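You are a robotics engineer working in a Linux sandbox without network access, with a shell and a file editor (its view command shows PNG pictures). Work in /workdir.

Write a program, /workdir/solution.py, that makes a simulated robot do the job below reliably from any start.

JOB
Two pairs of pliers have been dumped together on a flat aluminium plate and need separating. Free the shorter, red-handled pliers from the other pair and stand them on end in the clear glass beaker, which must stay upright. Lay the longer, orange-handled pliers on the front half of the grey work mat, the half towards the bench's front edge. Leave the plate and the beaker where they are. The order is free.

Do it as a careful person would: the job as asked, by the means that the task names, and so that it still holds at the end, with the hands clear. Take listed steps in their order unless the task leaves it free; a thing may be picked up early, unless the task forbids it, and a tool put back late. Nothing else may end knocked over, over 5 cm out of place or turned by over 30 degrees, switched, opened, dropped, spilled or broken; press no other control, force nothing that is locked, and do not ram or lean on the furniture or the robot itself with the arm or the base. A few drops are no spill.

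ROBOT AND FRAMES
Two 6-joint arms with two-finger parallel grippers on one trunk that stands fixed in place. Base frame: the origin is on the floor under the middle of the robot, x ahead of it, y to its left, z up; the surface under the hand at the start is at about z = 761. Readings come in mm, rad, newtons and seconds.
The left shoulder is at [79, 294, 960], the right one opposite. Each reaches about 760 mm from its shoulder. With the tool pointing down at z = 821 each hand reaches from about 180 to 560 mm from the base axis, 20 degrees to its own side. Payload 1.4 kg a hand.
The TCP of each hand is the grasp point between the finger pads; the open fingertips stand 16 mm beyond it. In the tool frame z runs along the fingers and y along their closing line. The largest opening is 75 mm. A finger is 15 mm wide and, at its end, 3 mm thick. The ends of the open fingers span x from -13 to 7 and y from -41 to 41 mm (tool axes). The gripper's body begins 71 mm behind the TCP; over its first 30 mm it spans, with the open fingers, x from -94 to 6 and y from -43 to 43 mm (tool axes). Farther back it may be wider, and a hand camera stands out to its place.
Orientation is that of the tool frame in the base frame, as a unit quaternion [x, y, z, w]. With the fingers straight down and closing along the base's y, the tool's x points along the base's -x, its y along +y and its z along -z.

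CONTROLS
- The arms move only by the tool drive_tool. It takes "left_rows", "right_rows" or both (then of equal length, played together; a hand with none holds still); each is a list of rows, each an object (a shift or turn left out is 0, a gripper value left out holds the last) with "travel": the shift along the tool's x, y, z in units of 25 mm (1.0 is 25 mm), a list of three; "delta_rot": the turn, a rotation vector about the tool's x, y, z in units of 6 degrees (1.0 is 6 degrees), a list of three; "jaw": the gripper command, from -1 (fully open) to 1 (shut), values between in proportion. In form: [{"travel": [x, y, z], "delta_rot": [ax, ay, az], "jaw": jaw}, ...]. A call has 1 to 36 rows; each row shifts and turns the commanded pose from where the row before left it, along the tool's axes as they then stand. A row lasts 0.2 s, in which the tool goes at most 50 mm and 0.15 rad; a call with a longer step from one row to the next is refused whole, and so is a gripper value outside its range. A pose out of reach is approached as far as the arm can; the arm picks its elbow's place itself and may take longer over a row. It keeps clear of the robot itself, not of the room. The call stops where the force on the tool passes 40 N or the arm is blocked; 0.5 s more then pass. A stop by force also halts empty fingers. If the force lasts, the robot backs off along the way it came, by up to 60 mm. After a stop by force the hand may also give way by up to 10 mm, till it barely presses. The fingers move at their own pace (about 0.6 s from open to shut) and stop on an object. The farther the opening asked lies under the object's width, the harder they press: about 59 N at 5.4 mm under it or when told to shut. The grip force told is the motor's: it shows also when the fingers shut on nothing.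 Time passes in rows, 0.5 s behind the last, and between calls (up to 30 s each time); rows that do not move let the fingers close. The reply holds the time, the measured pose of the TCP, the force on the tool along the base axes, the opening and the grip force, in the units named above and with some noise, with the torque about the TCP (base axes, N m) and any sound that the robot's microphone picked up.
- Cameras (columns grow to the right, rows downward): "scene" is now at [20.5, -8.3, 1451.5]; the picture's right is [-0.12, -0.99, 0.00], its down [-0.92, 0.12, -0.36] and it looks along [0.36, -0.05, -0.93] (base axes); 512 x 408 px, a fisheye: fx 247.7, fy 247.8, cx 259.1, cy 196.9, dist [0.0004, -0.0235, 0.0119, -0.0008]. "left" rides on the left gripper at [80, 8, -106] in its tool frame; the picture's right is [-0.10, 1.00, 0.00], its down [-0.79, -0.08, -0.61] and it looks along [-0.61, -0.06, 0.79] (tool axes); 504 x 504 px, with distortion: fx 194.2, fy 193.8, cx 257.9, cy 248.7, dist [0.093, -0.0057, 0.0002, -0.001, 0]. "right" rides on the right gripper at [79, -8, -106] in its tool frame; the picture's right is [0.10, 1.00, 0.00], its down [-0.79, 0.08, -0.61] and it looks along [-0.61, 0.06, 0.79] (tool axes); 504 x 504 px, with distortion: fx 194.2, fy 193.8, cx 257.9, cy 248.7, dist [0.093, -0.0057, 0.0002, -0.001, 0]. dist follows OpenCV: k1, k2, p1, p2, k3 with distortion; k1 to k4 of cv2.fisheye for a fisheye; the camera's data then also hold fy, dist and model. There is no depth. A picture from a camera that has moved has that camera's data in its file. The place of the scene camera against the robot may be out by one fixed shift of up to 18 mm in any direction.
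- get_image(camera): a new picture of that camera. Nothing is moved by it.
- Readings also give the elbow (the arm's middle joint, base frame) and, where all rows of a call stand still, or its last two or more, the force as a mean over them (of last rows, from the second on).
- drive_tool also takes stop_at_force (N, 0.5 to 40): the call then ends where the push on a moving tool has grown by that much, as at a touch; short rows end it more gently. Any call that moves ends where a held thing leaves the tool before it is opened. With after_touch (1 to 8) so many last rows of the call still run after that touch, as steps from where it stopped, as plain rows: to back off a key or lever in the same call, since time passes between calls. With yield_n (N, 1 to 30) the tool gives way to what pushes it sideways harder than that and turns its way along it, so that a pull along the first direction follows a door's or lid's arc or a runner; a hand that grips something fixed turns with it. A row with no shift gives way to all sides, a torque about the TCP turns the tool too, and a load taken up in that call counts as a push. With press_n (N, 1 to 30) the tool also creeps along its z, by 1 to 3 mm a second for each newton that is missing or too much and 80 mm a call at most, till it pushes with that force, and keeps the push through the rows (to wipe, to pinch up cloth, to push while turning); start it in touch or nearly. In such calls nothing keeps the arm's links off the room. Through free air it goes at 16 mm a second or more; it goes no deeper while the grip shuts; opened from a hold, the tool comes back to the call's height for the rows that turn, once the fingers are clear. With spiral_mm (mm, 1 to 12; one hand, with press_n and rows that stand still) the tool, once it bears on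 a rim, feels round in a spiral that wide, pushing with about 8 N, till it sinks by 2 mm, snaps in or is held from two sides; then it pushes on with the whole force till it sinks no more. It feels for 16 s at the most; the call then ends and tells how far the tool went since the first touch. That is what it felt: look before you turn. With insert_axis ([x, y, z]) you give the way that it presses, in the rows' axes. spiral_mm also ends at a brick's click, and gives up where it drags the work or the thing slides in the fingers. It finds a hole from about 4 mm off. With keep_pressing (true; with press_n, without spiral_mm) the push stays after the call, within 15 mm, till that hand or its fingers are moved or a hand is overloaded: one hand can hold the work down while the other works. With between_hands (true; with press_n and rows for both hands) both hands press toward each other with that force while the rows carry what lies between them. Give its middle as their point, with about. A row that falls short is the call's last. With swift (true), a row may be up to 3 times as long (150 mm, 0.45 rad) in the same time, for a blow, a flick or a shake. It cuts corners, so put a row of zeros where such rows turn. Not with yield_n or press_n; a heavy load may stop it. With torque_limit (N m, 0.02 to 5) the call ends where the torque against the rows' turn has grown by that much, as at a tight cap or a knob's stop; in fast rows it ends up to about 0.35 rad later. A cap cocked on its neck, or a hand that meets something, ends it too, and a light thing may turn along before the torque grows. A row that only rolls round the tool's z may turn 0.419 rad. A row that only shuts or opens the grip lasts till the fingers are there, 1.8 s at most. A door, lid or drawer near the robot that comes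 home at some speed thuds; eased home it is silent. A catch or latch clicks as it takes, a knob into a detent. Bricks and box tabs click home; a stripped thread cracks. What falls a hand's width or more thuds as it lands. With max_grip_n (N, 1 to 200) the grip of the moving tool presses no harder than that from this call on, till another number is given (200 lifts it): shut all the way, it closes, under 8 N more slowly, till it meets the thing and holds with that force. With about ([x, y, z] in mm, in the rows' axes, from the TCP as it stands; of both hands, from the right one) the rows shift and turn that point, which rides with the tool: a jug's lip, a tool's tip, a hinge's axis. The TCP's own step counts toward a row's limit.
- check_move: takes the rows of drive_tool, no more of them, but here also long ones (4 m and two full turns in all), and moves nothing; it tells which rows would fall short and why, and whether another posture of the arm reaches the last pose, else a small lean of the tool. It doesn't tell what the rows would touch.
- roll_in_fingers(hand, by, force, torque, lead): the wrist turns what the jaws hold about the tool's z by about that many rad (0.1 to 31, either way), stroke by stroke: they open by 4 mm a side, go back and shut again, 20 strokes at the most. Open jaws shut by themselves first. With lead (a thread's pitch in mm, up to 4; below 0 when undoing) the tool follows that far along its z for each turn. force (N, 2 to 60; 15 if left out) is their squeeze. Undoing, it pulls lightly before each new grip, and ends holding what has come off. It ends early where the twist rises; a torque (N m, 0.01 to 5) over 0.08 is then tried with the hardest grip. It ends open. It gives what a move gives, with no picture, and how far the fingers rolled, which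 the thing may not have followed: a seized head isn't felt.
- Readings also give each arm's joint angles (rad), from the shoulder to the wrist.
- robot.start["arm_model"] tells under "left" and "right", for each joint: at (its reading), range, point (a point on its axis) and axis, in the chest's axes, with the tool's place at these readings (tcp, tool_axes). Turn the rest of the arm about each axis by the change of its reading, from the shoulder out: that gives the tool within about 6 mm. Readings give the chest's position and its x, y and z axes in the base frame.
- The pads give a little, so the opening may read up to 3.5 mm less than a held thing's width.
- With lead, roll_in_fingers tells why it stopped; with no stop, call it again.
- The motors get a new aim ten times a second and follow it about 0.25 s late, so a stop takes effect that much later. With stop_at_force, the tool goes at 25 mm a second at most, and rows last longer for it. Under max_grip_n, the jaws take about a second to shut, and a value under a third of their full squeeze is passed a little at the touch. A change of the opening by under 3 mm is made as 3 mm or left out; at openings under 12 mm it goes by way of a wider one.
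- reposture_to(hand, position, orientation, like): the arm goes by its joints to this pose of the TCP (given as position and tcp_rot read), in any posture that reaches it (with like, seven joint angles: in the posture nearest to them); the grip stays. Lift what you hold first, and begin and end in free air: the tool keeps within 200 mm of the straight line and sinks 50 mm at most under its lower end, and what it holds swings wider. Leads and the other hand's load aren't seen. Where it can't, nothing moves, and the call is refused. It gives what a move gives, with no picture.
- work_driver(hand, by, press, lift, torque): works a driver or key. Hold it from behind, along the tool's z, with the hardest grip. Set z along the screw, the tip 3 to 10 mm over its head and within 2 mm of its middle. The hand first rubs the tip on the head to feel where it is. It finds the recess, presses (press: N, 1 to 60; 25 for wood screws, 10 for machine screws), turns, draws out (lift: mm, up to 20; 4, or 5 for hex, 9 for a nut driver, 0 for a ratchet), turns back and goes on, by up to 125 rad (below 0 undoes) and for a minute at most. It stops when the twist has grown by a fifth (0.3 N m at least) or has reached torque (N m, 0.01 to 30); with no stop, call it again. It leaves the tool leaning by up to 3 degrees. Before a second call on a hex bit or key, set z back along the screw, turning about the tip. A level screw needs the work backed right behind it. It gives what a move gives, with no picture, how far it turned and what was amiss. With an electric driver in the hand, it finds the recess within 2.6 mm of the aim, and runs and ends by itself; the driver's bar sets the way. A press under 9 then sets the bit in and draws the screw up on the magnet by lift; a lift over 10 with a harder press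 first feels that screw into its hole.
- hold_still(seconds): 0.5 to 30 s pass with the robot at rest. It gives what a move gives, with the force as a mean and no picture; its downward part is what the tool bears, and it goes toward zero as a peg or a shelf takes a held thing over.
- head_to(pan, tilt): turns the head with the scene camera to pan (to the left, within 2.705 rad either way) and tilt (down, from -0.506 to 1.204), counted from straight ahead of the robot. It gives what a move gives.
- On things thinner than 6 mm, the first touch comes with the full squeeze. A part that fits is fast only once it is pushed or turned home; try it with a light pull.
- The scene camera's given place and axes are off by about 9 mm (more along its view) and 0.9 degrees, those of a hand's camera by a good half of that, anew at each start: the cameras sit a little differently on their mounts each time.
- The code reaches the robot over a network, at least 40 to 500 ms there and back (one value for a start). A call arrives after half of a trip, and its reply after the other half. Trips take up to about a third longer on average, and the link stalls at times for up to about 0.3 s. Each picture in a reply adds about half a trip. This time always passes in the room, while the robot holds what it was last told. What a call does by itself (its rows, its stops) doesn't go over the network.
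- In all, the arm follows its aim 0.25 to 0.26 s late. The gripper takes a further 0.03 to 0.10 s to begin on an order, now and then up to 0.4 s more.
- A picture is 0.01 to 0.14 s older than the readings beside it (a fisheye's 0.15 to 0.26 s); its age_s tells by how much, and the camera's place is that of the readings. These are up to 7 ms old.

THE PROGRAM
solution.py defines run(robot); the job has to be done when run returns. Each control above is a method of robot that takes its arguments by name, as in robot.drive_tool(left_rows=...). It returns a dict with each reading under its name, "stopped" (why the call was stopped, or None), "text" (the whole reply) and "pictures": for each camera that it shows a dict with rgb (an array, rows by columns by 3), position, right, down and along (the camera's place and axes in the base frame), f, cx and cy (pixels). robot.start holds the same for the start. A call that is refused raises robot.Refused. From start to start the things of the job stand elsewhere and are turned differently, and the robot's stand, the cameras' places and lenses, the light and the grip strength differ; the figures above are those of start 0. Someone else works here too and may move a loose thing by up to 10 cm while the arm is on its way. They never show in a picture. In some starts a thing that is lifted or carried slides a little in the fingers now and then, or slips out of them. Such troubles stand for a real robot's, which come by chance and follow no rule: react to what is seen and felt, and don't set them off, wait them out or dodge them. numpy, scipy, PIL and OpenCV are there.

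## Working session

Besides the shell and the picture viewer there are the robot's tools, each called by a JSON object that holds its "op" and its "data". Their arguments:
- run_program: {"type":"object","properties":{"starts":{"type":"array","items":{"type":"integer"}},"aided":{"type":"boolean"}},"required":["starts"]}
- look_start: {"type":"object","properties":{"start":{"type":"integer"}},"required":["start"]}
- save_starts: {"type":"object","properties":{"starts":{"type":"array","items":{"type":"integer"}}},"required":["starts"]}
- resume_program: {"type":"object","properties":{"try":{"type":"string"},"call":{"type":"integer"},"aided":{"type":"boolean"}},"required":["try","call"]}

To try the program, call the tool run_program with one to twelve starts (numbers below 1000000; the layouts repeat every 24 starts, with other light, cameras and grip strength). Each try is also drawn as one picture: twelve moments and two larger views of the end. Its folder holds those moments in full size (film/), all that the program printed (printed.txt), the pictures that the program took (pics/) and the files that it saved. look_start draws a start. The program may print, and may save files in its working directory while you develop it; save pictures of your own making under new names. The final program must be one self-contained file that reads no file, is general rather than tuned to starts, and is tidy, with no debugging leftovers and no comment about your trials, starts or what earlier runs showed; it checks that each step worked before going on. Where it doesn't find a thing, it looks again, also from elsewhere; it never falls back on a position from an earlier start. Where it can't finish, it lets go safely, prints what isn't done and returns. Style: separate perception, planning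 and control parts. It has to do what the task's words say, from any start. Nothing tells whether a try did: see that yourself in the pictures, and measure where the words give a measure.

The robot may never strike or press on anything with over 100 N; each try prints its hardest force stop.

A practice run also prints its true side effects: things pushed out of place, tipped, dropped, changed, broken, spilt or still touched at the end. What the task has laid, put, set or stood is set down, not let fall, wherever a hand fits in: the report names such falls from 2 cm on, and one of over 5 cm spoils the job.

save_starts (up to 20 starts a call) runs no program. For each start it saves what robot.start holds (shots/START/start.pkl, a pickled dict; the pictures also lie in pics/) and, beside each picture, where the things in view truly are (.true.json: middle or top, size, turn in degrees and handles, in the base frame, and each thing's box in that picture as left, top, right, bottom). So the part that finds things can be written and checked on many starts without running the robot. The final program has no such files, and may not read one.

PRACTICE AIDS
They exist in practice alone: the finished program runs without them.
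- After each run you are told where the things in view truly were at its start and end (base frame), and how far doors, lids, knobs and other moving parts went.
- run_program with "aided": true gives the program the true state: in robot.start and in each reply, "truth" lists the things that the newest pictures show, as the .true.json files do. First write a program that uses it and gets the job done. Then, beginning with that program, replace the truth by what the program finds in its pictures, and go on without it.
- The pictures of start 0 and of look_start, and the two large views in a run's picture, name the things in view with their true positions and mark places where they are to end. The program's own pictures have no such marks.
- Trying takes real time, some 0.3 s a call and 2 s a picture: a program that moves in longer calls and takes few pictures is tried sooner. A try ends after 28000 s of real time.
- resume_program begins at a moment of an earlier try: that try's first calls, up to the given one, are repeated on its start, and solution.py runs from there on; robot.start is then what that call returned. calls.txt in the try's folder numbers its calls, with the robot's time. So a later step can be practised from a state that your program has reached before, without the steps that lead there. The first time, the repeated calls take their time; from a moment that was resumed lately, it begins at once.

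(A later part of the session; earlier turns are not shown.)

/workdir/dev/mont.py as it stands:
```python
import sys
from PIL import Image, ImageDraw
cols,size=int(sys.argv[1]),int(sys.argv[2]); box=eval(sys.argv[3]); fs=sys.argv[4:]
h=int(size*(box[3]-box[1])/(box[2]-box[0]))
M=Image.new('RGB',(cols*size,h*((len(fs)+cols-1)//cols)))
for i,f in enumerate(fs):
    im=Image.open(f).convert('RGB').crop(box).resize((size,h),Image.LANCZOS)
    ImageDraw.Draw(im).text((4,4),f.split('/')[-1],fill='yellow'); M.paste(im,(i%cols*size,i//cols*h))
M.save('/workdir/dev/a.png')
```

{"op": "run_program", "data": {"starts": [130,131,132,133,134,135,136,137,138,139,140,141]}}

```text
start 130: the program ran to its end; ended at 208 s after 142 calls; force stops 0; side effects: none; picture: runs/058_start130/film.png
truly, at the start (base frame, mm): pliers middle [370.0, 85.0, 789.0], turned -91.0 degrees; water pump pliers middle [370.0, 79.0, 777.0], turned -90.0 degrees; grey work mat top [580.0, 215.0, 762.0], turned -90.0 degrees; lab beaker middle [399.0, -256.0, 808.0], turned -70.0 degrees; aluminium cooling plate middle [370.0, 80.0, 765.0], turned -90.0 degrees; big fan flashlight middle [573.0, 228.0, 882.0], turned 73.0 degrees; nail brush middle [510.0, -135.0, 778.0], turned -85.0 degrees; solder spool middle [541.0, -246.0, 782.0], turned -60.0 degrees; big fan flashlight tail cap middle [574.0, 228.0, 772.0], turned 73.0 degrees; cotton swab middle [545.0, -45.0, 764.0], turned -10.0 degrees; cotton swab middle [592.0, -144.0, 763.0], turned 4.0 degrees; cotton swab middle [596.0, -122.0, 763.0], turned -3.0 degrees; soldering iron middle [644.0, -330.0, 807.0], turned 0.0 degrees; led board middle [600.0, -35.0, 764.0], turned -90.0 degrees; led board middle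 [640.0, -220.0, 762.0], turned -10.0 degrees; fine tweezers arm middle [634.0, -54.0, 765.0], turned to -0.0 degrees (shut 0.0, open 2.0)
truly, at the end (base frame, mm): pliers middle [414.0, -251.0, 851.0], turned -92.0 degrees; beaker top [400.0, -258.0, 765.0], turned -70.0 degrees; water pump pliers middle [521.0, 104.0, 770.0], turned -88.0 degrees; grey work mat top [580.0, 215.0, 762.0], turned -90.0 degrees; lab beaker middle [399.0, -256.0, 808.0], turned -70.0 degrees; big fan flashlight middle [573.0, 228.0, 882.0], turned 73.0 degrees; battery pack middle [570.0, 475.0, 816.0], turned 60.0 degrees; soldering iron cord middle [543.0, -450.0, 767.0]; battery cell middle [532.0, 556.0, 799.0], turned -90.0 degrees; alcohol bottle cap middle [525.0, -685.0, 894.0], turned -80.0 degrees; cell rack middle [515.0, 590.0, 776.0], turned -90.0 degrees; solder spool middle [541.0, -246.0, 782.0], turned -60.0 degrees; battery cell middle [532.0, 624.0, 799.0], turned -20.0 degrees; alcohol bottle middle [525.0, -685.0, 830.0], turned -80.0 degrees; soldering iron middle [644.0, -330.0, 807.0], turned 0.0 degrees; aluminium cooling plate middle [371.0, 80.0, 765.0], turned -90.0 degrees
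truly, parts that move: fine tweezers arm turns from 0 (shut) to 2 (open) degrees: -0 at the start, -0 to -0 on the way, -0 at the end; big fan flashlight button slides from 0 (shut) to 1 (open) mm: -0 at the start, -0 to -0 on the way, -0 at the end; big fan flashlight cooling fan turns from 0 (shut) to 360 (open) degrees: -0 at the start, -0 to -0 on the way, -0 at the end; charger lid turns from 0 (shut) to 105 (open) degrees: -0 at the start, -0 to -0 on the way, -0 at the end
Setback: the red pliers have slipped out of the fingers.
Setback: the orange pliers are not where they were.

start 131: the program ran to its end; ended at 190 s after 113 calls; force stops 0; side effects: none; picture: runs/058_start131/film.png
truly, at the start (base frame, mm): pliers middle [420.0, 135.0, 789.0], turned -91.0 degrees; beaker top [446.0, -98.0, 765.0], turned -114.0 degrees; water pump pliers middle [420.0, 129.0, 777.0], turned -90.0 degrees; grey work mat top [630.0, 265.0, 762.0], turned -90.0 degrees; lab beaker middle [447.0, -96.0, 808.0], turned -114.0 degrees; aluminium cooling plate middle [420.0, 130.0, 765.0], turned -90.0 degrees; big fan flashlight button middle [590.0, 288.0, 910.0], slid to -0.0 (shut 0.0, open 1.0); big fan flashlight middle [623.0, 278.0, 882.0], turned 73.0 degrees; big fan flashlight tail cap middle [624.0, 278.0, 772.0], turned 73.0 degrees; nail brush middle [560.0, -85.0, 778.0], turned -85.0 degrees; cotton swab middle [595.0, 5.0, 764.0], turned -10.0 degrees; solder spool middle [591.0, -196.0, 782.0], turned -60.0 degrees; battery pack middle [620.0, 525.0, 816.0], turned 60.0 degrees; led board middle [650.0, 15.0, 764.0], turned -90.0 degrees
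truly, at the end (base frame, mm): pliers middle [454.0, -87.0, 849.0], turned -117.0 degrees; water pump pliers middle [565.0, 344.0, 770.0], turned -89.0 degrees; grey work mat top [630.0, 265.0, 762.0], turned -90.0 degrees; big fan flashlight middle [623.0, 278.0, 882.0], turned 73.0 degrees; alcohol bottle cap middle [575.0, -635.0, 894.0], turned -80.0 degrees; aluminium cooling plate middle [420.0, 130.0, 765.0], turned -90.0 degrees; soldering iron cord middle [593.0, -400.0, 767.0]; battery pack middle [620.0, 525.0, 816.0], turned 60.0 degrees; lab beaker middle [447.0, -97.0, 808.0], turned -114.0 degrees; battery cell middle [582.0, 606.0, 799.0], turned -90.0 degrees; alcohol bottle middle [575.0, -635.0, 830.0], turned -80.0 degrees
truly, parts that move: big fan flashlight button slides from 0 (shut) to 1 (open) mm: -0 at the start, -0 to -0 on the way, -0 at the end; fine tweezers arm turns from 0 (shut) to 2 (open) degrees: -0 at the start, -0 to -0 on the way, -0 at the end; big fan flashlight cooling fan turns from 0 (shut) to 360 (open) degrees: -0 at the start, -0 to -0 on the way, -0 at the end; black tweezers arm turns from 0 (shut) to 4 (open) degrees: -0 at the start, -0 to -0 on the way, -0 at the end

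start 132: the program ran to its end; ended at 662 s after 257 calls; force stops 0; side effects: pliers on the floor; picture: runs/058_start132/film.png
truly, at the start (base frame, mm): pliers middle [420.0, 85.0, 789.0], turned -91.0 degrees; beaker top [326.0, -238.0, 765.0], turned 119.0 degrees; water pump pliers middle [420.0, 79.0, 777.0], turned -90.0 degrees; grey work mat top [630.0, 215.0, 762.0], turned -90.0 degrees; lab beaker middle [327.0, -240.0, 808.0], turned 119.0 degrees; aluminium cooling plate middle [420.0, 80.0, 765.0], turned -90.0 degrees; big fan flashlight button middle [590.0, 238.0, 910.0], slid to -0.0 (shut 0.0, open 1.0); nail brush middle [560.0, -135.0, 778.0], turned -85.0 degrees; big fan flashlight middle [623.0, 228.0, 882.0], turned 73.0 degrees; solder spool middle [591.0, -246.0, 782.0], turned -60.0 degrees; cotton swab middle [595.0, -45.0, 764.0], turned -10.0 degrees; big fan flashlight tail cap middle [624.0, 228.0, 772.0], turned 73.0 degrees; cotton swab middle [642.0, -144.0, 763.0], turned 4.0 degrees; cotton swab middle [646.0, -122.0, 763.0], turned -3.0 degrees; led board middle [650.0, -35.0, 764.0], turned -90.0 degrees; fine tweezers arm middle [684.0, -54.0, 765.0], turned to -0.0 degrees (shut 0.0, open 2.0)
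truly, at the end (base frame, mm): pliers middle [335.0, 340.0, 8.0], turned 97.0 degrees; water pump pliers middle [576.0, 316.0, 770.0], turned -92.0 degrees; grey work mat top [630.0, 215.0, 762.0], turned -90.0 degrees; lab beaker middle [327.0, -240.0, 808.0], turned 119.0 degrees; big fan flashlight middle [623.0, 228.0, 882.0], turned 73.0 degrees; battery cell middle [582.0, 556.0, 799.0], turned -90.0 degrees; battery pack middle [620.0, 475.0, 816.0], turned 60.0 degrees; soldering iron cord middle [593.0, -450.0, 767.0]; cell rack middle [565.0, 590.0, 776.0], turned -90.0 degrees; alcohol bottle cap middle [575.0, -685.0, 894.0], turned -80.0 degrees; solder spool middle [591.0, -246.0, 782.0], turned -60.0 degrees
truly, parts that move: big fan flashlight button slides from 0 (shut) to 1 (open) mm: -0 at the start, -0 to -0 on the way, -0 at the end; fine tweezers arm turns from 0 (shut) to 2 (open) degrees: -0 at the start, -0 to -0 on the way, -0 at the end; big fan flashlight cooling fan turns from 0 (shut) to 360 (open) degrees: -0 at the start, -0 to -0 on the way, -0 at the end; black tweezers arm turns from 0 (shut) to 4 (open) degrees: -0 at the start, -0 to -0 on the way, -0 at the end
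Setback: the red pliers have slipped out of the fingers.
Setback: the red pliers have slipped out of the fingers.
Setback: the red pliers are not to be seen.
Setback: the red pliers are not to be seen.
Setback: the red pliers are not to be seen.
Setback: the red pliers are not to be seen.
Setback: the red pliers are not to be seen.
Setback: the red pliers are not to be seen.
Setback: the red pliers are not to be seen.
Setback: the red pliers are not to be seen.
Setback: the red pliers are not to be seen.
Setback: the red pliers are not to be seen.
Setback: the red pliers are not to be seen.
Setback: the red pliers are not to be seen.
Setback: the red pliers are not to be seen.
Setback: the red pliers are not to be seen.
Setback: the red pliers are not to be seen.
Setback: the red pliers are not to be seen.
Setback: the red pliers are not to be seen.
Setback: the red pliers are not to be seen.
Setback: the red pliers are not to be seen.
Setback: the red pliers are not to be seen.
Setback: the red pliers are not to be seen.
Setback: the red pliers are not to be seen.
Setback: the red pliers are not to be seen.
Not done: the red pliers do not stand in the beaker.

start 133: the program ran to its end; ended at 297 s after 206 calls; force stops 0; side effects: none; picture: runs/058_start133/film.png
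truly, at the start (base frame, mm): pliers middle [370.0, 85.0, 789.0], turned -91.0 degrees; beaker top [358.0, -253.0, 765.0], turned 32.0 degrees; water pump pliers middle [370.0, 79.0, 777.0], turned -90.0 degrees; grey work mat top [580.0, 215.0, 762.0], turned -90.0 degrees; lab beaker middle [356.0, -254.0, 808.0], turned 32.0 degrees; aluminium cooling plate middle [370.0, 80.0, 765.0], turned -90.0 degrees; nail brush middle [510.0, -135.0, 778.0], turned -85.0 degrees; big fan flashlight button middle [540.0, 238.0, 910.0], slid to -0.0 (shut 0.0, open 1.0); big fan flashlight middle [573.0, 228.0, 882.0], turned 73.0 degrees; cotton swab middle [545.0, -45.0, 764.0], turned -10.0 degrees; solder spool middle [541.0, -246.0, 782.0], turned -60.0 degrees; cotton swab middle [592.0, -144.0, 763.0], turned 4.0 degrees; cotton swab middle [596.0, -122.0, 763.0], turned -3.0 degrees; led board middle [600.0, -35.0, 764.0], turned -90.0 degrees; big fan flashlight tail cap middle [574.0, 228.0, 772.0], turned 73.0 degrees; fine tweezers arm middle [634.0, -54.0, 765.0], turned to -0.0 degrees (shut 0.0, open 2.0)
truly, at the end (base frame, mm): pliers middle [371.0, -258.0, 851.0], turned -178.0 degrees; water pump pliers middle [527.0, 158.0, 770.0], turned 94.0 degrees; grey work mat top [580.0, 215.0, 762.0], turned -90.0 degrees; lab beaker middle [356.0, -254.0, 808.0], turned 32.0 degrees; big fan flashlight middle [573.0, 228.0, 882.0], turned 73.0 degrees; battery pack middle [570.0, 475.0, 816.0], turned 60.0 degrees; battery cell middle [532.0, 556.0, 799.0], turned -90.0 degrees; soldering iron cord middle [543.0, -450.0, 767.0]; cell rack middle [515.0, 590.0, 776.0], turned -90.0 degrees; alcohol bottle cap middle [525.0, -685.0, 894.0], turned -80.0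 degrees; battery cell middle [532.0, 624.0, 799.0], turned -20.0 degrees; solder spool middle [541.0, -246.0, 782.0], turned -60.0 degrees; aluminium cooling plate middle [370.0, 80.0, 765.0], turned -90.0 degrees; alcohol bottle middle [525.0, -685.0, 830.0], turned -80.0 degrees; soldering iron middle [644.0, -330.0, 807.0], turned 0.0 degrees; big fan flashlight tail cap middle [574.0, 228.0, 772.0], turned 73.0 degrees
truly, parts that move: big fan flashlight button slides from 0 (shut) to 1 (open) mm: -0 at the start, -0 to -0 on the way, -0 at the end; fine tweezers arm turns from 0 (shut) to 2 (open) degrees: -0 at the start, -0 to -0 on the way, -0 at the end; big fan flashlight cooling fan turns from 0 (shut) to 360 (open) degrees: -0 at the start, -0 to -0 on the way, -0 at the end; charger go key slides from 0 (shut) to 2 (open) mm: -0 at the start, -0 to -0 on the way, -0 at the end; charger lid turns from 0 (shut) to 105 (open) degrees: -0 at the start, -0 to -0 on the way, -0 at the end
Setback: the red pliers have slipped out of the fingers.
Setback: the pliers have shifted in the fingers.
Setback: the red pliers are not where they were.

start 134: the program ran to its end; ended at 303 s after 182 calls; force stops 0; side effects: none; picture: runs/058_start134/film.png
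truly, at the start (base frame, mm): pliers middle [320.0, 85.0, 789.0], turned -91.0 degrees; water pump pliers middle [320.0, 79.0, 777.0], turned -90.0 degrees; grey work mat top [530.0, 215.0, 762.0], turned -90.0 degrees; big fan flashlight button middle [490.0, 238.0, 910.0], slid to -0.0 (shut 0.0, open 1.0); big fan flashlight middle [523.0, 228.0, 882.0], turned 73.0 degrees; lab beaker middle [350.0, -167.0, 808.0], turned -152.0 degrees; aluminium cooling plate middle [320.0, 80.0, 765.0], turned -90.0 degrees; nail brush middle [460.0, -135.0, 778.0], turned -85.0 degrees; big fan flashlight tail cap middle [524.0, 228.0, 772.0], turned 73.0 degrees; cotton swab middle [495.0, -45.0, 764.0], turned -10.0 degrees; solder spool middle [491.0, -246.0, 782.0], turned -60.0 degrees; cotton swab middle [542.0, -144.0, 763.0], turned 4.0 degrees; cotton swab middle [546.0, -122.0, 763.0], turned -3.0 degrees; led board middle [550.0, -35.0, 764.0], turned -90.0 degrees; fine tweezers arm middle [584.0, -54.0, 765.0], turned to -0.0 degrees (shut 0.0, open 2.0); battery pack middle [520.0, 475.0, 816.0], turned 60.0 degrees
truly, at the end (base frame, mm): pliers middle [352.0, -151.0, 851.0], turned -71.0 degrees; beaker top [348.0, -168.0, 765.0], turned -153.0 degrees; water pump pliers middle [472.0, 191.0, 770.0], turned 91.0 degrees; grey work mat top [530.0, 215.0, 762.0], turned -90.0 degrees; big fan flashlight middle [524.0, 228.0, 882.0], turned 73.0 degrees; battery pack middle [520.0, 475.0, 816.0], turned 60.0 degrees; lab beaker middle [350.0, -167.0, 808.0], turned -153.0 degrees; battery cell middle [482.0, 556.0, 799.0], turned -90.0 degrees; soldering iron cord middle [493.0, -450.0, 767.0]; alcohol bottle cap middle [475.0, -685.0, 894.0], turned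 -80.0 degrees; cell rack middle [465.0, 590.0, 776.0], turned -90.0 degrees; solder spool middle [491.0, -246.0, 782.0], turned -60.0 degrees; soldering iron middle [594.0, -330.0, 807.0], turned 0.0 degrees; alcohol bottle middle [475.0, -685.0, 830.0], turned -80.0 degrees; solder station heat dial middle [579.0, -511.0, 795.0], turned to -120.0 degrees (shut -120.0, open 120.0); big fan flashlight tail cap middle [524.0, 228.0, 772.0], turned 73.0 degrees
truly, parts that move: big fan flashlight button slides from 0 (shut) to 1 (open) mm: -0 at the start, -0 to -0 on the way, -0 at the end; fine tweezers arm turns from 0 (shut) to 2 (open) degrees: -0 at the start, -0 to -0 on the way, -0 at the end; solder station heat dial turns from -120 (shut) to 120 (open) degrees: -120 at the start, -120 to -120 on the way, -120 at the end; charger go key slides from 0 (shut) to 2 (open) mm: -0 at the start, -0 to -0 on the way, -0 at the end; big fan flashlight cooling fan turns from 0 (shut) to 360 (open) degrees: -0 at the start, -0 to -0 on the way, -0 at the end
Setback: the orange pliers are not where they were.
Setback: the orange pliers have slipped out of the fingers.

start 135: the program ran to its end; ended at 635 s after 406 calls; force stops 0; side effects: none; picture: runs/058_start135/film.png
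truly, at the start (base frame, mm): pliers middle [370.0, 35.0, 789.0], turned -91.0 degrees; water pump pliers middle [370.0, 29.0, 777.0], turned -90.0 degrees; grey work mat top [580.0, 165.0, 762.0], turned -90.0 degrees; lab beaker middle [355.0, -290.0, 808.0], turned -176.0 degrees; aluminium cooling plate middle [370.0, 30.0, 765.0], turned -90.0 degrees; nail brush middle [510.0, -185.0, 778.0], turned -85.0 degrees; battery cell middle [532.0, 506.0, 799.0], turned -90.0 degrees; cell rack middle [515.0, 540.0, 776.0], turned -90.0 degrees; cotton swab middle [545.0, -95.0, 764.0], turned -10.0 degrees; battery pack middle [570.0, 425.0, 816.0], turned 60.0 degrees; battery cell middle [532.0, 574.0, 799.0], turned -20.0 degrees; cotton swab middle [592.0, -194.0, 763.0], turned 4.0 degrees; cotton swab middle [596.0, -172.0, 763.0], turned -3.0 degrees; led board middle [600.0, -85.0, 764.0], turned -90.0 degrees; big fan flashlight cooling fan middle [537.0, 189.0, 940.0], turned to -0.0 degrees (shut 0.0, open 360.0); big fan flashlight button middle [540.0, 188.0, 910.0], slid to -0.0 (shut 0.0, open 1.0)
truly, at the end (base frame, mm): pliers middle [358.0, -276.0, 849.0], turned -61.0 degrees; water pump pliers middle [518.0, 264.0, 770.0], turned -92.0 degrees; grey work mat top [580.0, 165.0, 762.0], turned -90.0 degrees; lab beaker middle [355.0, -290.0, 808.0], turned -176.0 degrees; battery cell middle [532.0, 506.0, 799.0], turned -90.0 degrees; battery pack middle [570.0, 425.0, 816.0], turned 60.0 degrees; cell rack middle [515.0, 540.0, 776.0], turned -90.0 degrees; battery cell middle [532.0, 574.0, 799.0], turned -20.0 degrees; solder spool middle [541.0, -296.0, 782.0], turned -60.0 degrees; soldering iron cord middle [543.0, -500.0, 767.0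]; big fan flashlight middle [573.0, 178.0, 882.0], turned 73.0 degrees; nail brush middle [510.0, -185.0, 778.0], turned -85.0 degrees; soldering iron middle [644.0, -380.0, 807.0], turned 0.0 degrees; alcohol bottle cap middle [525.0, -735.0, 894.0], turned -80.0 degrees; charger lid middle [638.0, 580.0, 871.0], turned to -0.0 degrees (shut 0.0, open 105.0)
truly, parts that move: big fan flashlight cooling fan turns from 0 (shut) to 360 (open) degrees: -0 at the start, -0 to -0 on the way, -0 at the end; big fan flashlight button slides from 0 (shut) to 1 (open) mm: -0 at the start, -0 to -0 on the way, -0 at the end; fine tweezers arm turns from 0 (shut) to 2 (open) degrees: -0 at the start, -0 to -0 on the way, -0 at the end; charger go key slides from 0 (shut) to 2 (open) mm: -0 at the start, -0 to -0 on the way, -0 at the end; charger lid turns from 0 (shut) to 105 (open) degrees: -0 at the start, -0 to -0 on the way, -0 at the end; black tweezers arm turns from 0 (shut) to 4 (open) degrees: -0 at the start, -0 to -0 on the way, -0 at the end
Setback: the red pliers have slipped out of the fingers.
Setback: the red pliers have slipped out of the fingers.
Setback: the fingers do not get round the red pliers.
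Setback: the beaker is not where it was.
Setback: the beaker is not where it was.
Setback: the beaker is not where it was.
Setback: the orange pliers have slipped out of the fingers.
Setback: the orange pliers are not where they were.
Setback: the orange pliers have slipped out of the fingers.
Setback: the fingers do not get round the orange pliers.
Setback: the orange pliers have slipped out of the fingers.

start 136: the program ran to its end; ended at 1301 s after 746 calls; force stops 0; side effects: none; picture: runs/058_start136/film.png
truly, at the start (base frame, mm): pliers middle [420.0, 35.0, 789.0], turned -91.0 degrees; beaker top [444.0, -166.0, 765.0], turned -94.0 degrees; water pump pliers middle [420.0, 29.0, 777.0], turned -90.0 degrees; grey work mat top [630.0, 165.0, 762.0], turned -90.0 degrees; aluminium cooling plate middle [420.0, 30.0, 765.0], turned -90.0 degrees; lab beaker middle [444.0, -164.0, 808.0], turned -94.0 degrees; big fan flashlight middle [623.0, 178.0, 882.0], turned 73.0 degrees; nail brush middle [560.0, -185.0, 778.0], turned -85.0 degrees; big fan flashlight tail cap middle [624.0, 178.0, 772.0], turned 73.0 degrees; cotton swab middle [595.0, -95.0, 764.0], turned -10.0 degrees; solder spool middle [591.0, -296.0, 782.0], turned -60.0 degrees; cotton swab middle [642.0, -194.0, 763.0], turned 4.0 degrees; cotton swab middle [646.0, -172.0, 763.0], turned -3.0 degrees; led board middle [650.0, -85.0, 764.0], turned -90.0 degrees
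truly, at the end (base frame, mm): pliers middle [439.0, -181.0, 850.0], turned 63.0 degrees; beaker top [448.0, -170.0, 765.0], turned -97.0 degrees; water pump pliers middle [571.0, 245.0, 770.0], turned -91.0 degrees; grey work mat top [630.0, 165.0, 762.0], turned -90.0 degrees; lab beaker middle [449.0, -168.0, 808.0], turned -97.0 degrees; battery cell middle [582.0, 506.0, 799.0], turned -90.0 degrees; cell rack middle [565.0, 540.0, 776.0], turned -90.0 degrees; battery pack middle [620.0, 425.0, 816.0], turned 60.0 degrees; battery cell middle [582.0, 574.0, 799.0], turned -20.0 degrees; solder spool middle [591.0, -296.0, 782.0], turned -60.0 degrees; soldering iron cord middle [593.0, -500.0, 767.0]; big fan flashlight middle [623.0, 178.0, 882.0], turned 73.0 degrees
truly, parts that move: fine tweezers arm turns from 0 (shut) to 2 (open) degrees: -0 at the start, -0 to -0 on the way, -0 at the end; big fan flashlight button slides from 0 (shut) to 1 (open) mm: -0 at the start, -0 to -0 on the way, -0 at the end; big fan flashlight cooling fan turns from 0 (shut) to 360 (open) degrees: -0 at the start, -0 to -0 on the way, -0 at the end; charger lid turns from 0 (shut) to 105 (open) degrees: -0 at the start, -0 to -0 on the way, -0 at the end; black tweezers arm turns from 0 (shut) to 4 (open) degrees: -0 at the start, -0 to -0 on the way, -0 at the end
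Setback: the red pliers have slipped out of the fingers.
Setback: the fingers do not get round the red pliers.
Setback: the fingers did not shut on the red pliers alone.
Setback: the fingers did not shut on the red pliers alone.
Setback: the fingers do not get round the red pliers.
Setback: the red pliers have slipped out of the fingers.
Setback: the beaker is not where it was.
Setback: the beaker is not where it was.
Setback: the beaker is not where it was.
Setback: the beaker is not where it was.
Setback: the beaker is not where it was.
Setback: the beaker is not where it was.
Setback: the beaker is not where it was.
Setback: the beaker is not where it was.
Setback: the red pliers have slipped out of the fingers.
Setback: the fingers do not get round the red pliers.
Setback: the hand is held up on its way.
Setback: the pliers are held up above the surface.
Setback: the hand is held up on its way.
Setback: the red pliers have slipped out of the fingers.
Setback: the red pliers have slipped out of the fingers.
Setback: the red pliers have slipped out of the fingers.
Setback: the orange pliers have slipped out of the fingers.
Setback: the orange pliers have slipped out of the fingers.

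start 137: the program ran to its end; ended at 149 s after 112 calls; force stops 0; side effects: none; picture: runs/058_start137/film.png
truly, at the start (base frame, mm): pliers middle [370.0, 135.0, 789.0], turned -91.0 degrees; beaker top [349.0, -267.0, 765.0], turned -26.0 degrees; water pump pliers middle [370.0, 129.0, 777.0], turned -90.0 degrees; grey work mat top [580.0, 265.0, 762.0], turned -90.0 degrees; aluminium cooling plate middle [370.0, 130.0, 765.0], turned -90.0 degrees; big fan flashlight middle [573.0, 278.0, 882.0], turned 73.0 degrees; lab beaker middle [347.0, -266.0, 808.0], turned -26.0 degrees; big fan flashlight tail cap middle [574.0, 278.0, 772.0], turned 73.0 degrees; nail brush middle [510.0, -85.0, 778.0], turned -85.0 degrees; cotton swab middle [545.0, 5.0, 764.0], turned -10.0 degrees; led board middle [600.0, 15.0, 764.0], turned -90.0 degrees; solder spool middle [541.0, -196.0, 782.0], turned -60.0 degrees; fine tweezers arm middle [634.0, -4.0, 765.0], turned to -0.0 degrees (shut 0.0, open 2.0); cotton swab middle [592.0, -94.0, 763.0], turned 4.0 degrees; cotton swab middle [596.0, -72.0, 763.0], turned -3.0 degrees; solder spool middle [723.0, 159.0, 783.0], turned -113.0 degrees
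truly, at the end (base frame, mm): pliers middle [354.0, -252.0, 850.0], turned -78.0 degrees; beaker top [349.0, -267.0, 765.0], turned -27.0 degrees; water pump pliers middle [525.0, 158.0, 770.0], turned 93.0 degrees; grey work mat top [580.0, 265.0, 762.0], turned -90.0 degrees; lab beaker middle [347.0, -267.0, 808.0], turned -27.0 degrees; big fan flashlight middle [573.0, 278.0, 882.0], turned 73.0 degrees; alcohol bottle cap middle [525.0, -635.0, 894.0], turned -80.0 degrees; soldering iron cord middle [543.0, -400.0, 767.0]; battery pack middle [570.0, 525.0, 816.0], turned 60.0 degrees; battery cell middle [532.0, 606.0, 799.0], turned -90.0 degrees; aluminium cooling plate middle [370.0, 130.0, 765.0], turned -90.0 degrees; alcohol bottle middle [525.0, -635.0, 830.0], turned -80.0 degrees; cell rack middle [515.0, 640.0, 776.0], turned -90.0 degrees; solder spool middle [541.0, -196.0, 782.0], turned -60.0 degrees; big fan flashlight tail cap middle [574.0, 278.0, 772.0], turned 73.0 degrees; battery cell middle [532.0, 674.0, 799.0], turned -20.0 degrees
truly, parts that move: fine tweezers arm turns from 0 (shut) to 2 (open) degrees: -0 at the start, -0 to -0 on the way, -0 at the end; solder station heat dial turns from -120 (shut) to 120 (open) degrees: -120 at the start, -120 to -120 on the way, -120 at the end; big fan flashlight button slides from 0 (shut) to 1 (open) mm: -0 at the start, -0 to -0 on the way, -0 at the end; big fan flashlight cooling fan turns from 0 (shut) to 360 (open) degrees: -0 at the start, -0 to -0 on the way, -0 at the end

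start 138: the program ran to its end; ended at 297 s after 190 calls; force stops 0; side effects: none; picture: runs/058_start138/film.png
truly, at the start (base frame, mm): pliers middle [370.0, 85.0, 789.0], turned -91.0 degrees; beaker top [338.0, -186.0, 765.0], turned 27.0 degrees; water pump pliers middle [370.0, 79.0, 777.0], turned -90.0 degrees; grey work mat top [580.0, 215.0, 762.0], turned -90.0 degrees; lab beaker middle [336.0, -187.0, 808.0], turned 27.0 degrees; aluminium cooling plate middle [370.0, 80.0, 765.0], turned -90.0 degrees; nail brush middle [510.0, -135.0, 778.0], turned -85.0 degrees; big fan flashlight button middle [540.0, 238.0, 910.0], slid to -0.0 (shut 0.0, open 1.0); cotton swab middle [545.0, -45.0, 764.0], turned -10.0 degrees; big fan flashlight middle [573.0, 228.0, 882.0], turned 73.0 degrees; solder spool middle [541.0, -246.0, 782.0], turned -60.0 degrees; cotton swab middle [592.0, -144.0, 763.0], turned 4.0 degrees; cotton swab middle [596.0, -122.0, 763.0], turned -3.0 degrees; led board middle [600.0, -35.0, 764.0], turned -90.0 degrees; fine tweezers arm middle [634.0, -54.0, 765.0], turned to -0.0 degrees (shut 0.0, open 2.0); fine tweezers middle [643.0, -49.0, 763.0], turned 28.0 degrees
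truly, at the end (base frame, mm): pliers middle [352.0, -183.0, 850.0], turned -147.0 degrees; beaker top [338.0, -186.0, 765.0], turned 27.0 degrees; water pump pliers middle [524.0, 294.0, 770.0], turned -92.0 degrees; grey work mat top [580.0, 215.0, 762.0], turned -90.0 degrees; lab beaker middle [336.0, -187.0, 808.0], turned 27.0 degrees; big fan flashlight middle [573.0, 228.0, 882.0], turned 73.0 degrees; battery pack middle [570.0, 475.0, 816.0], turned 60.0 degrees; battery cell middle [532.0, 556.0, 799.0], turned -90.0 degrees; soldering iron cord middle [543.0, -450.0, 767.0]; cell rack middle [515.0, 590.0, 776.0], turned -90.0 degrees; alcohol bottle cap middle [525.0, -685.0, 894.0], turned -80.0 degrees; solder spool middle [541.0, -246.0, 782.0], turned -60.0 degrees; battery cell middle [532.0, 624.0, 799.0], turned -20.0 degrees; soldering iron middle [644.0, -330.0, 807.0], turned 0.0 degrees; alcohol bottle middle [525.0, -685.0, 830.0], turned -80.0 degrees; aluminium cooling plate middle [371.0, 79.0, 765.0], turned -90.0 degrees
truly, parts that move: big fan flashlight button slides from 0 (shut) to 1 (open) mm: -0 at the start, -0 to -0 on the way, -0 at the end; fine tweezers arm turns from 0 (shut) to 2 (open) degrees: -0 at the start, -0 to -0 on the way, -0 at the end; big fan flashlight cooling fan turns from 0 (shut) to 360 (open) degrees: -0 at the start, -0 to -0 on the way, -0 at the end
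Setback: the orange pliers have slipped out of the fingers.
Setback: the orange pliers have slipped out of the fingers.
Setback: the orange pliers have slipped out of the fingers.

start 139: the program ran to its end; ended at 176 s after 121 calls; force stops 0; side effects: none; picture: runs/058_start139/film.png
truly, at the start (base frame, mm): pliers middle [320.0, 135.0, 789.0], turned -91.0 degrees; water pump pliers middle [320.0, 129.0, 777.0], turned -90.0 degrees; grey work mat top [530.0, 265.0, 762.0], turned -90.0 degrees; lab beaker middle [291.0, -136.0, 808.0], turned 101.0 degrees; big fan flashlight button middle [490.0, 288.0, 910.0], slid to -0.0 (shut 0.0, open 1.0); big fan flashlight middle [523.0, 278.0, 882.0], turned 73.0 degrees; aluminium cooling plate middle [320.0, 130.0, 765.0], turned -90.0 degrees; nail brush middle [460.0, -85.0, 778.0], turned -85.0 degrees; big fan flashlight tail cap middle [524.0, 278.0, 772.0], turned 73.0 degrees; cotton swab middle [495.0, 5.0, 764.0], turned -10.0 degrees; solder spool middle [491.0, -196.0, 782.0], turned -60.0 degrees; cotton swab middle [542.0, -94.0, 763.0], turned 4.0 degrees; cotton swab middle [546.0, -72.0, 763.0], turned -3.0 degrees; led board middle [550.0, 15.0, 764.0], turned -90.0 degrees; fine tweezers arm middle [584.0, -4.0, 765.0], turned to -0.0 degrees (shut 0.0, open 2.0); battery pack middle [520.0, 525.0, 816.0], turned 60.0 degrees
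truly, at the end (base frame, mm): pliers middle [304.0, -128.0, 850.0], turned -156.0 degrees; beaker top [291.0, -134.0, 765.0], turned 101.0 degrees; water pump pliers middle [481.0, 150.0, 770.0], turned 98.0 degrees; grey work mat top [530.0, 265.0, 762.0], turned -90.0 degrees; big fan flashlight middle [523.0, 278.0, 882.0], turned 73.0 degrees; alcohol bottle cap middle [475.0, -635.0, 894.0], turned -80.0 degrees; lab beaker middle [291.0, -136.0, 808.0], turned 101.0 degrees; soldering iron cord middle [493.0, -400.0, 767.0]; battery pack middle [520.0, 525.0, 816.0], turned 60.0 degrees; battery cell middle [482.0, 606.0, 799.0], turned -90.0 degrees; alcohol bottle middle [475.0, -635.0, 830.0], turned -80.0 degrees; aluminium cooling plate middle [321.0, 129.0, 765.0], turned -90.0 degrees; big fan flashlight tail cap middle [524.0, 278.0, 772.0], turned 73.0 degrees; solder spool middle [491.0, -196.0, 782.0], turned -60.0 degrees; soldering iron middle [594.0, -280.0, 807.0], turned 0.0 degrees; cell rack middle [465.0, 640.0, 776.0], turned -90.0 degrees
truly, parts that move: big fan flashlight button slides from 0 (shut) to 1 (open) mm: -0 at the start, -0 to -0 on the way, -0 at the end; fine tweezers arm turns from 0 (shut) to 2 (open) degrees: -0 at the start, -0 to -0 on the way, -0 at the end; solder station heat dial turns from -120 (shut) to 120 (open) degrees: -120 at the start, -120 to -120 on the way, -120 at the end; solder station power switch turns from -12 (shut) to 12 (open) degrees: -12 at the start, -12 to -12 on the way, -12 at the end; big fan flashlight cooling fan turns from 0 (shut) to 360 (open) degrees: -0 at the start, -0 to -0 on the way, -0 at the end

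start 140: the program ran to its end; ended at 415 s after 238 calls; force stops 0; side effects: none; picture: runs/058_start140/film.png
truly, at the start (base frame, mm): pliers middle [370.0, 35.0, 789.0], turned -91.0 degrees; beaker top [289.0, -189.0, 765.0], turned 118.0 degrees; water pump pliers middle [370.0, 29.0, 777.0], turned -90.0 degrees; grey work mat top [580.0, 165.0, 762.0], turned -90.0 degrees; lab beaker middle [290.0, -191.0, 808.0], turned 118.0 degrees; aluminium cooling plate middle [370.0, 30.0, 765.0], turned -90.0 degrees; big fan flashlight button middle [540.0, 188.0, 910.0], slid to -0.0 (shut 0.0, open 1.0); big fan flashlight middle [573.0, 178.0, 882.0], turned 73.0 degrees; nail brush middle [510.0, -185.0, 778.0], turned -85.0 degrees; cotton swab middle [545.0, -95.0, 764.0], turned -10.0 degrees; solder spool middle [541.0, -296.0, 782.0], turned -60.0 degrees; big fan flashlight tail cap middle [574.0, 178.0, 772.0], turned 73.0 degrees; cotton swab middle [596.0, -172.0, 763.0], turned -3.0 degrees; cotton swab middle [592.0, -194.0, 763.0], turned 4.0 degrees; led board middle [600.0, -85.0, 764.0], turned -90.0 degrees; fine tweezers arm middle [634.0, -104.0, 765.0], turned to -0.0 degrees (shut 0.0, open 2.0)
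truly, at the end (base frame, mm): pliers middle [280.0, -180.0, 849.0], turned -40.0 degrees; beaker top [289.0, -189.0, 765.0], turned 118.0 degrees; water pump pliers middle [519.0, 136.0, 770.0], turned 92.0 degrees; grey work mat top [580.0, 165.0, 762.0], turned -90.0 degrees; lab beaker middle [290.0, -191.0, 808.0], turned 118.0 degrees; battery cell middle [532.0, 506.0, 799.0], turned -90.0 degrees; battery pack middle [570.0, 425.0, 816.0], turned 60.0 degrees; cell rack middle [515.0, 540.0, 776.0], turned -90.0 degrees; battery cell middle [532.0, 574.0, 799.0], turned -20.0 degrees; solder spool middle [541.0, -296.0, 782.0], turned -60.0 degrees; soldering iron cord middle [543.0, -500.0, 767.0]; big fan flashlight middle [573.0, 178.0, 882.0], turned 73.0 degrees; nail brush middle [510.0, -185.0, 778.0], turned -85.0 degrees; soldering iron middle [644.0, -380.0, 807.0], turned 0.0 degrees; alcohol bottle cap middle [525.0, -735.0, 894.0], turned -80.0 degrees; charger lid middle [638.0, 580.0, 871.0], turned to -0.0 degrees (shut 0.0, open 105.0)
truly, parts that move: big fan flashlight button slides from 0 (shut) to 1 (open) mm: -0 at the start, -0 to -0 on the way, -0 at the end; fine tweezers arm turns from 0 (shut) to 2 (open) degrees: -0 at the start, -0 to -0 on the way, -0 at the end; charger go key slides from 0 (shut) to 2 (open) mm: -0 at the start, -0 to -0 on the way, -0 at the end; big fan flashlight cooling fan turns from 0 (shut) to 360 (open) degrees: -0 at the start, -0 to -0 on the way, -0 at the end; charger lid turns from 0 (shut) to 105 (open) degrees: -0 at the start, -0 to -0 on the way, -0 at the end
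Setback: the red pliers have come loose in the fingers.
Setback: the pliers have shifted in the fingers.
Setback: the red pliers have slipped out of the fingers.
Setback: the red pliers are not where they were.

start 141: the program ran to its end; ended at 174 s after 117 calls; force stops 0; side effects: none; picture: runs/058_start141/film.png
truly, at the start (base frame, mm): pliers middle [370.0, 85.0, 789.0], turned -91.0 degrees; beaker top [407.0, -186.0, 765.0], turned 86.0 degrees; water pump pliers middle [370.0, 79.0, 777.0], turned -90.0 degrees; grey work mat top [580.0, 215.0, 762.0], turned -90.0 degrees; lab beaker middle [407.0, -188.0, 808.0], turned 86.0 degrees; aluminium cooling plate middle [370.0, 80.0, 765.0], turned -90.0 degrees; big fan flashlight button middle [540.0, 238.0, 910.0], slid to -0.0 (shut 0.0, open 1.0); nail brush middle [510.0, -135.0, 778.0], turned -85.0 degrees; big fan flashlight middle [573.0, 228.0, 882.0], turned 73.0 degrees; solder spool middle [541.0, -246.0, 782.0], turned -60.0 degrees; cotton swab middle [545.0, -45.0, 764.0], turned -10.0 degrees; big fan flashlight tail cap middle [574.0, 228.0, 772.0], turned 73.0 degrees; cotton swab middle [592.0, -144.0, 763.0], turned 4.0 degrees; cotton swab middle [596.0, -122.0, 763.0], turned -3.0 degrees; led board middle [600.0, -35.0, 764.0], turned -90.0 degrees; fine tweezers arm middle [634.0, -54.0, 765.0], turned to -0.0 degrees (shut 0.0, open 2.0)
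truly, at the end (base frame, mm): pliers middle [418.0, -178.0, 850.0], turned -145.0 degrees; beaker top [407.0, -186.0, 765.0], turned 86.0 degrees; water pump pliers middle [525.0, 171.0, 770.0], turned 93.0 degrees; grey work mat top [580.0, 215.0, 762.0], turned -90.0 degrees; lab beaker middle [407.0, -188.0, 808.0], turned 86.0 degrees; big fan flashlight middle [573.0, 228.0, 882.0], turned 73.0 degrees; battery pack middle [570.0, 475.0, 816.0], turned 60.0 degrees; battery cell middle [532.0, 556.0, 799.0], turned -90.0 degrees; soldering iron cord middle [543.0, -450.0, 767.0]; alcohol bottle cap middle [525.0, -685.0, 894.0], turned -80.0 degrees; cell rack middle [515.0, 590.0, 776.0], turned -90.0 degrees; solder spool middle [541.0, -246.0, 782.0], turned -60.0 degrees; battery cell middle [532.0, 624.0, 799.0], turned -20.0 degrees; aluminium cooling plate middle [371.0, 80.0, 765.0], turned -90.0 degrees; soldering iron middle [644.0, -330.0, 807.0], turned 0.0 degrees; alcohol bottle middle [525.0, -685.0, 830.0], turned -80.0 degrees
truly, parts that move: big fan flashlight button slides from 0 (shut) to 1 (open) mm: -0 at the start, -0 to -0 on the way, -0 at the end; fine tweezers arm turns from 0 (shut) to 2 (open) degrees: -0 at the start, -0 to -0 on the way, -0 at the end; big fan flashlight cooling fan turns from 0 (shut) to 360 (open) degrees: -0 at the start, -0 to -0 on the way, -0 at the end
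```

```bash
cd /workdir; cd runs/058_start132/pics; ls *.png | awk -F_ '$1<=100' | tr '\n' ' '; sed -n 1,100p ../calls.txt | grep -v drive_tool | tr '\n' ';'; python /workdir/dev/mont.py 5 310 "(0,0,504,504)" $(ls *.png | awk -F_ '$1>=5 && $1<=80' | head -15)
```

```text
000_left.png 000_right.png 000_scene.png 005_scene.png 008_left.png 011_left.png 015_left.png 018_left.png 029_scene.png 033_left.png 037_left.png 041_left.png 045_left.png 052_left.png 060_left.png 067_scene.png 070_scene.png 073_scene.png 076_scene.png 078_scene.png 080_scene.png 082_scene.png 084_scene.png 086_scene.png 088_scene.png 090_scene.png 092_scene.png 094_scene.png 096_scene.png 098_scene.png 100_scene.png 3 9.1 s head_to;4 9.5 s get_image;6 17.5 s get_image;9 21.7 s get_image;12 24.7 s get_image;15 27.8 s get_image;22 43.6 s head_to;23 44.0 s get_image;26 53.8 s get_image;29 67.4 s get_image;32 73.3 s get_image;35 76.4 s get_image;41 82.5 s get_image;48 92.2 s get_image;52 110.0 s head_to;53 110.3 s get_image;54 117.2 s head_to;55 117.6 s get_image;56 124.9 s head_to;57 125.3 s get_image;58 132.0 s head_to;59 132.4 s get_image;60 139.2 s head_to;61 139.6 s get_image;62 146.3 s head_to;63 146.7 s get_image;64 153.2 s head_to;65 153.5 s get_image;66 159.5 s head_to;67 159.8 s get_image;68 167.1 s head_to;69 167.5 s get_image;70 174.2 s head_to;71 174.5 s get_image;72 181.4 s head_to;73 181.7 s get_image;74 188.4 s head_to;75 188.7 s get_image;76 195.9 s head_to;77 196.2 s get_image;78 203.0 s head_to;79 203.3 s get_image;80 210.1 s head_to;81 210.4 s get_image;82 217.2 s head_to;83 217.6 s get_image;84 224.6 s head_to;85 224.9 s get_image;86 231.7 s head_to;87 232.0 s get_image;88 238.5 s head_to;89 238.8 s get_image;90 245.6 s head_to;91 245.9 s get_image;92 252.9 s head_to;93 253.2 s get_image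;94 259.6 s head_to;95 259.9 s get_image;96 266.8 s head_to;97 267.1 s get_image;98 273.4 s head_to;99 273.7 s get_image;100 279.4 s head_to;
```

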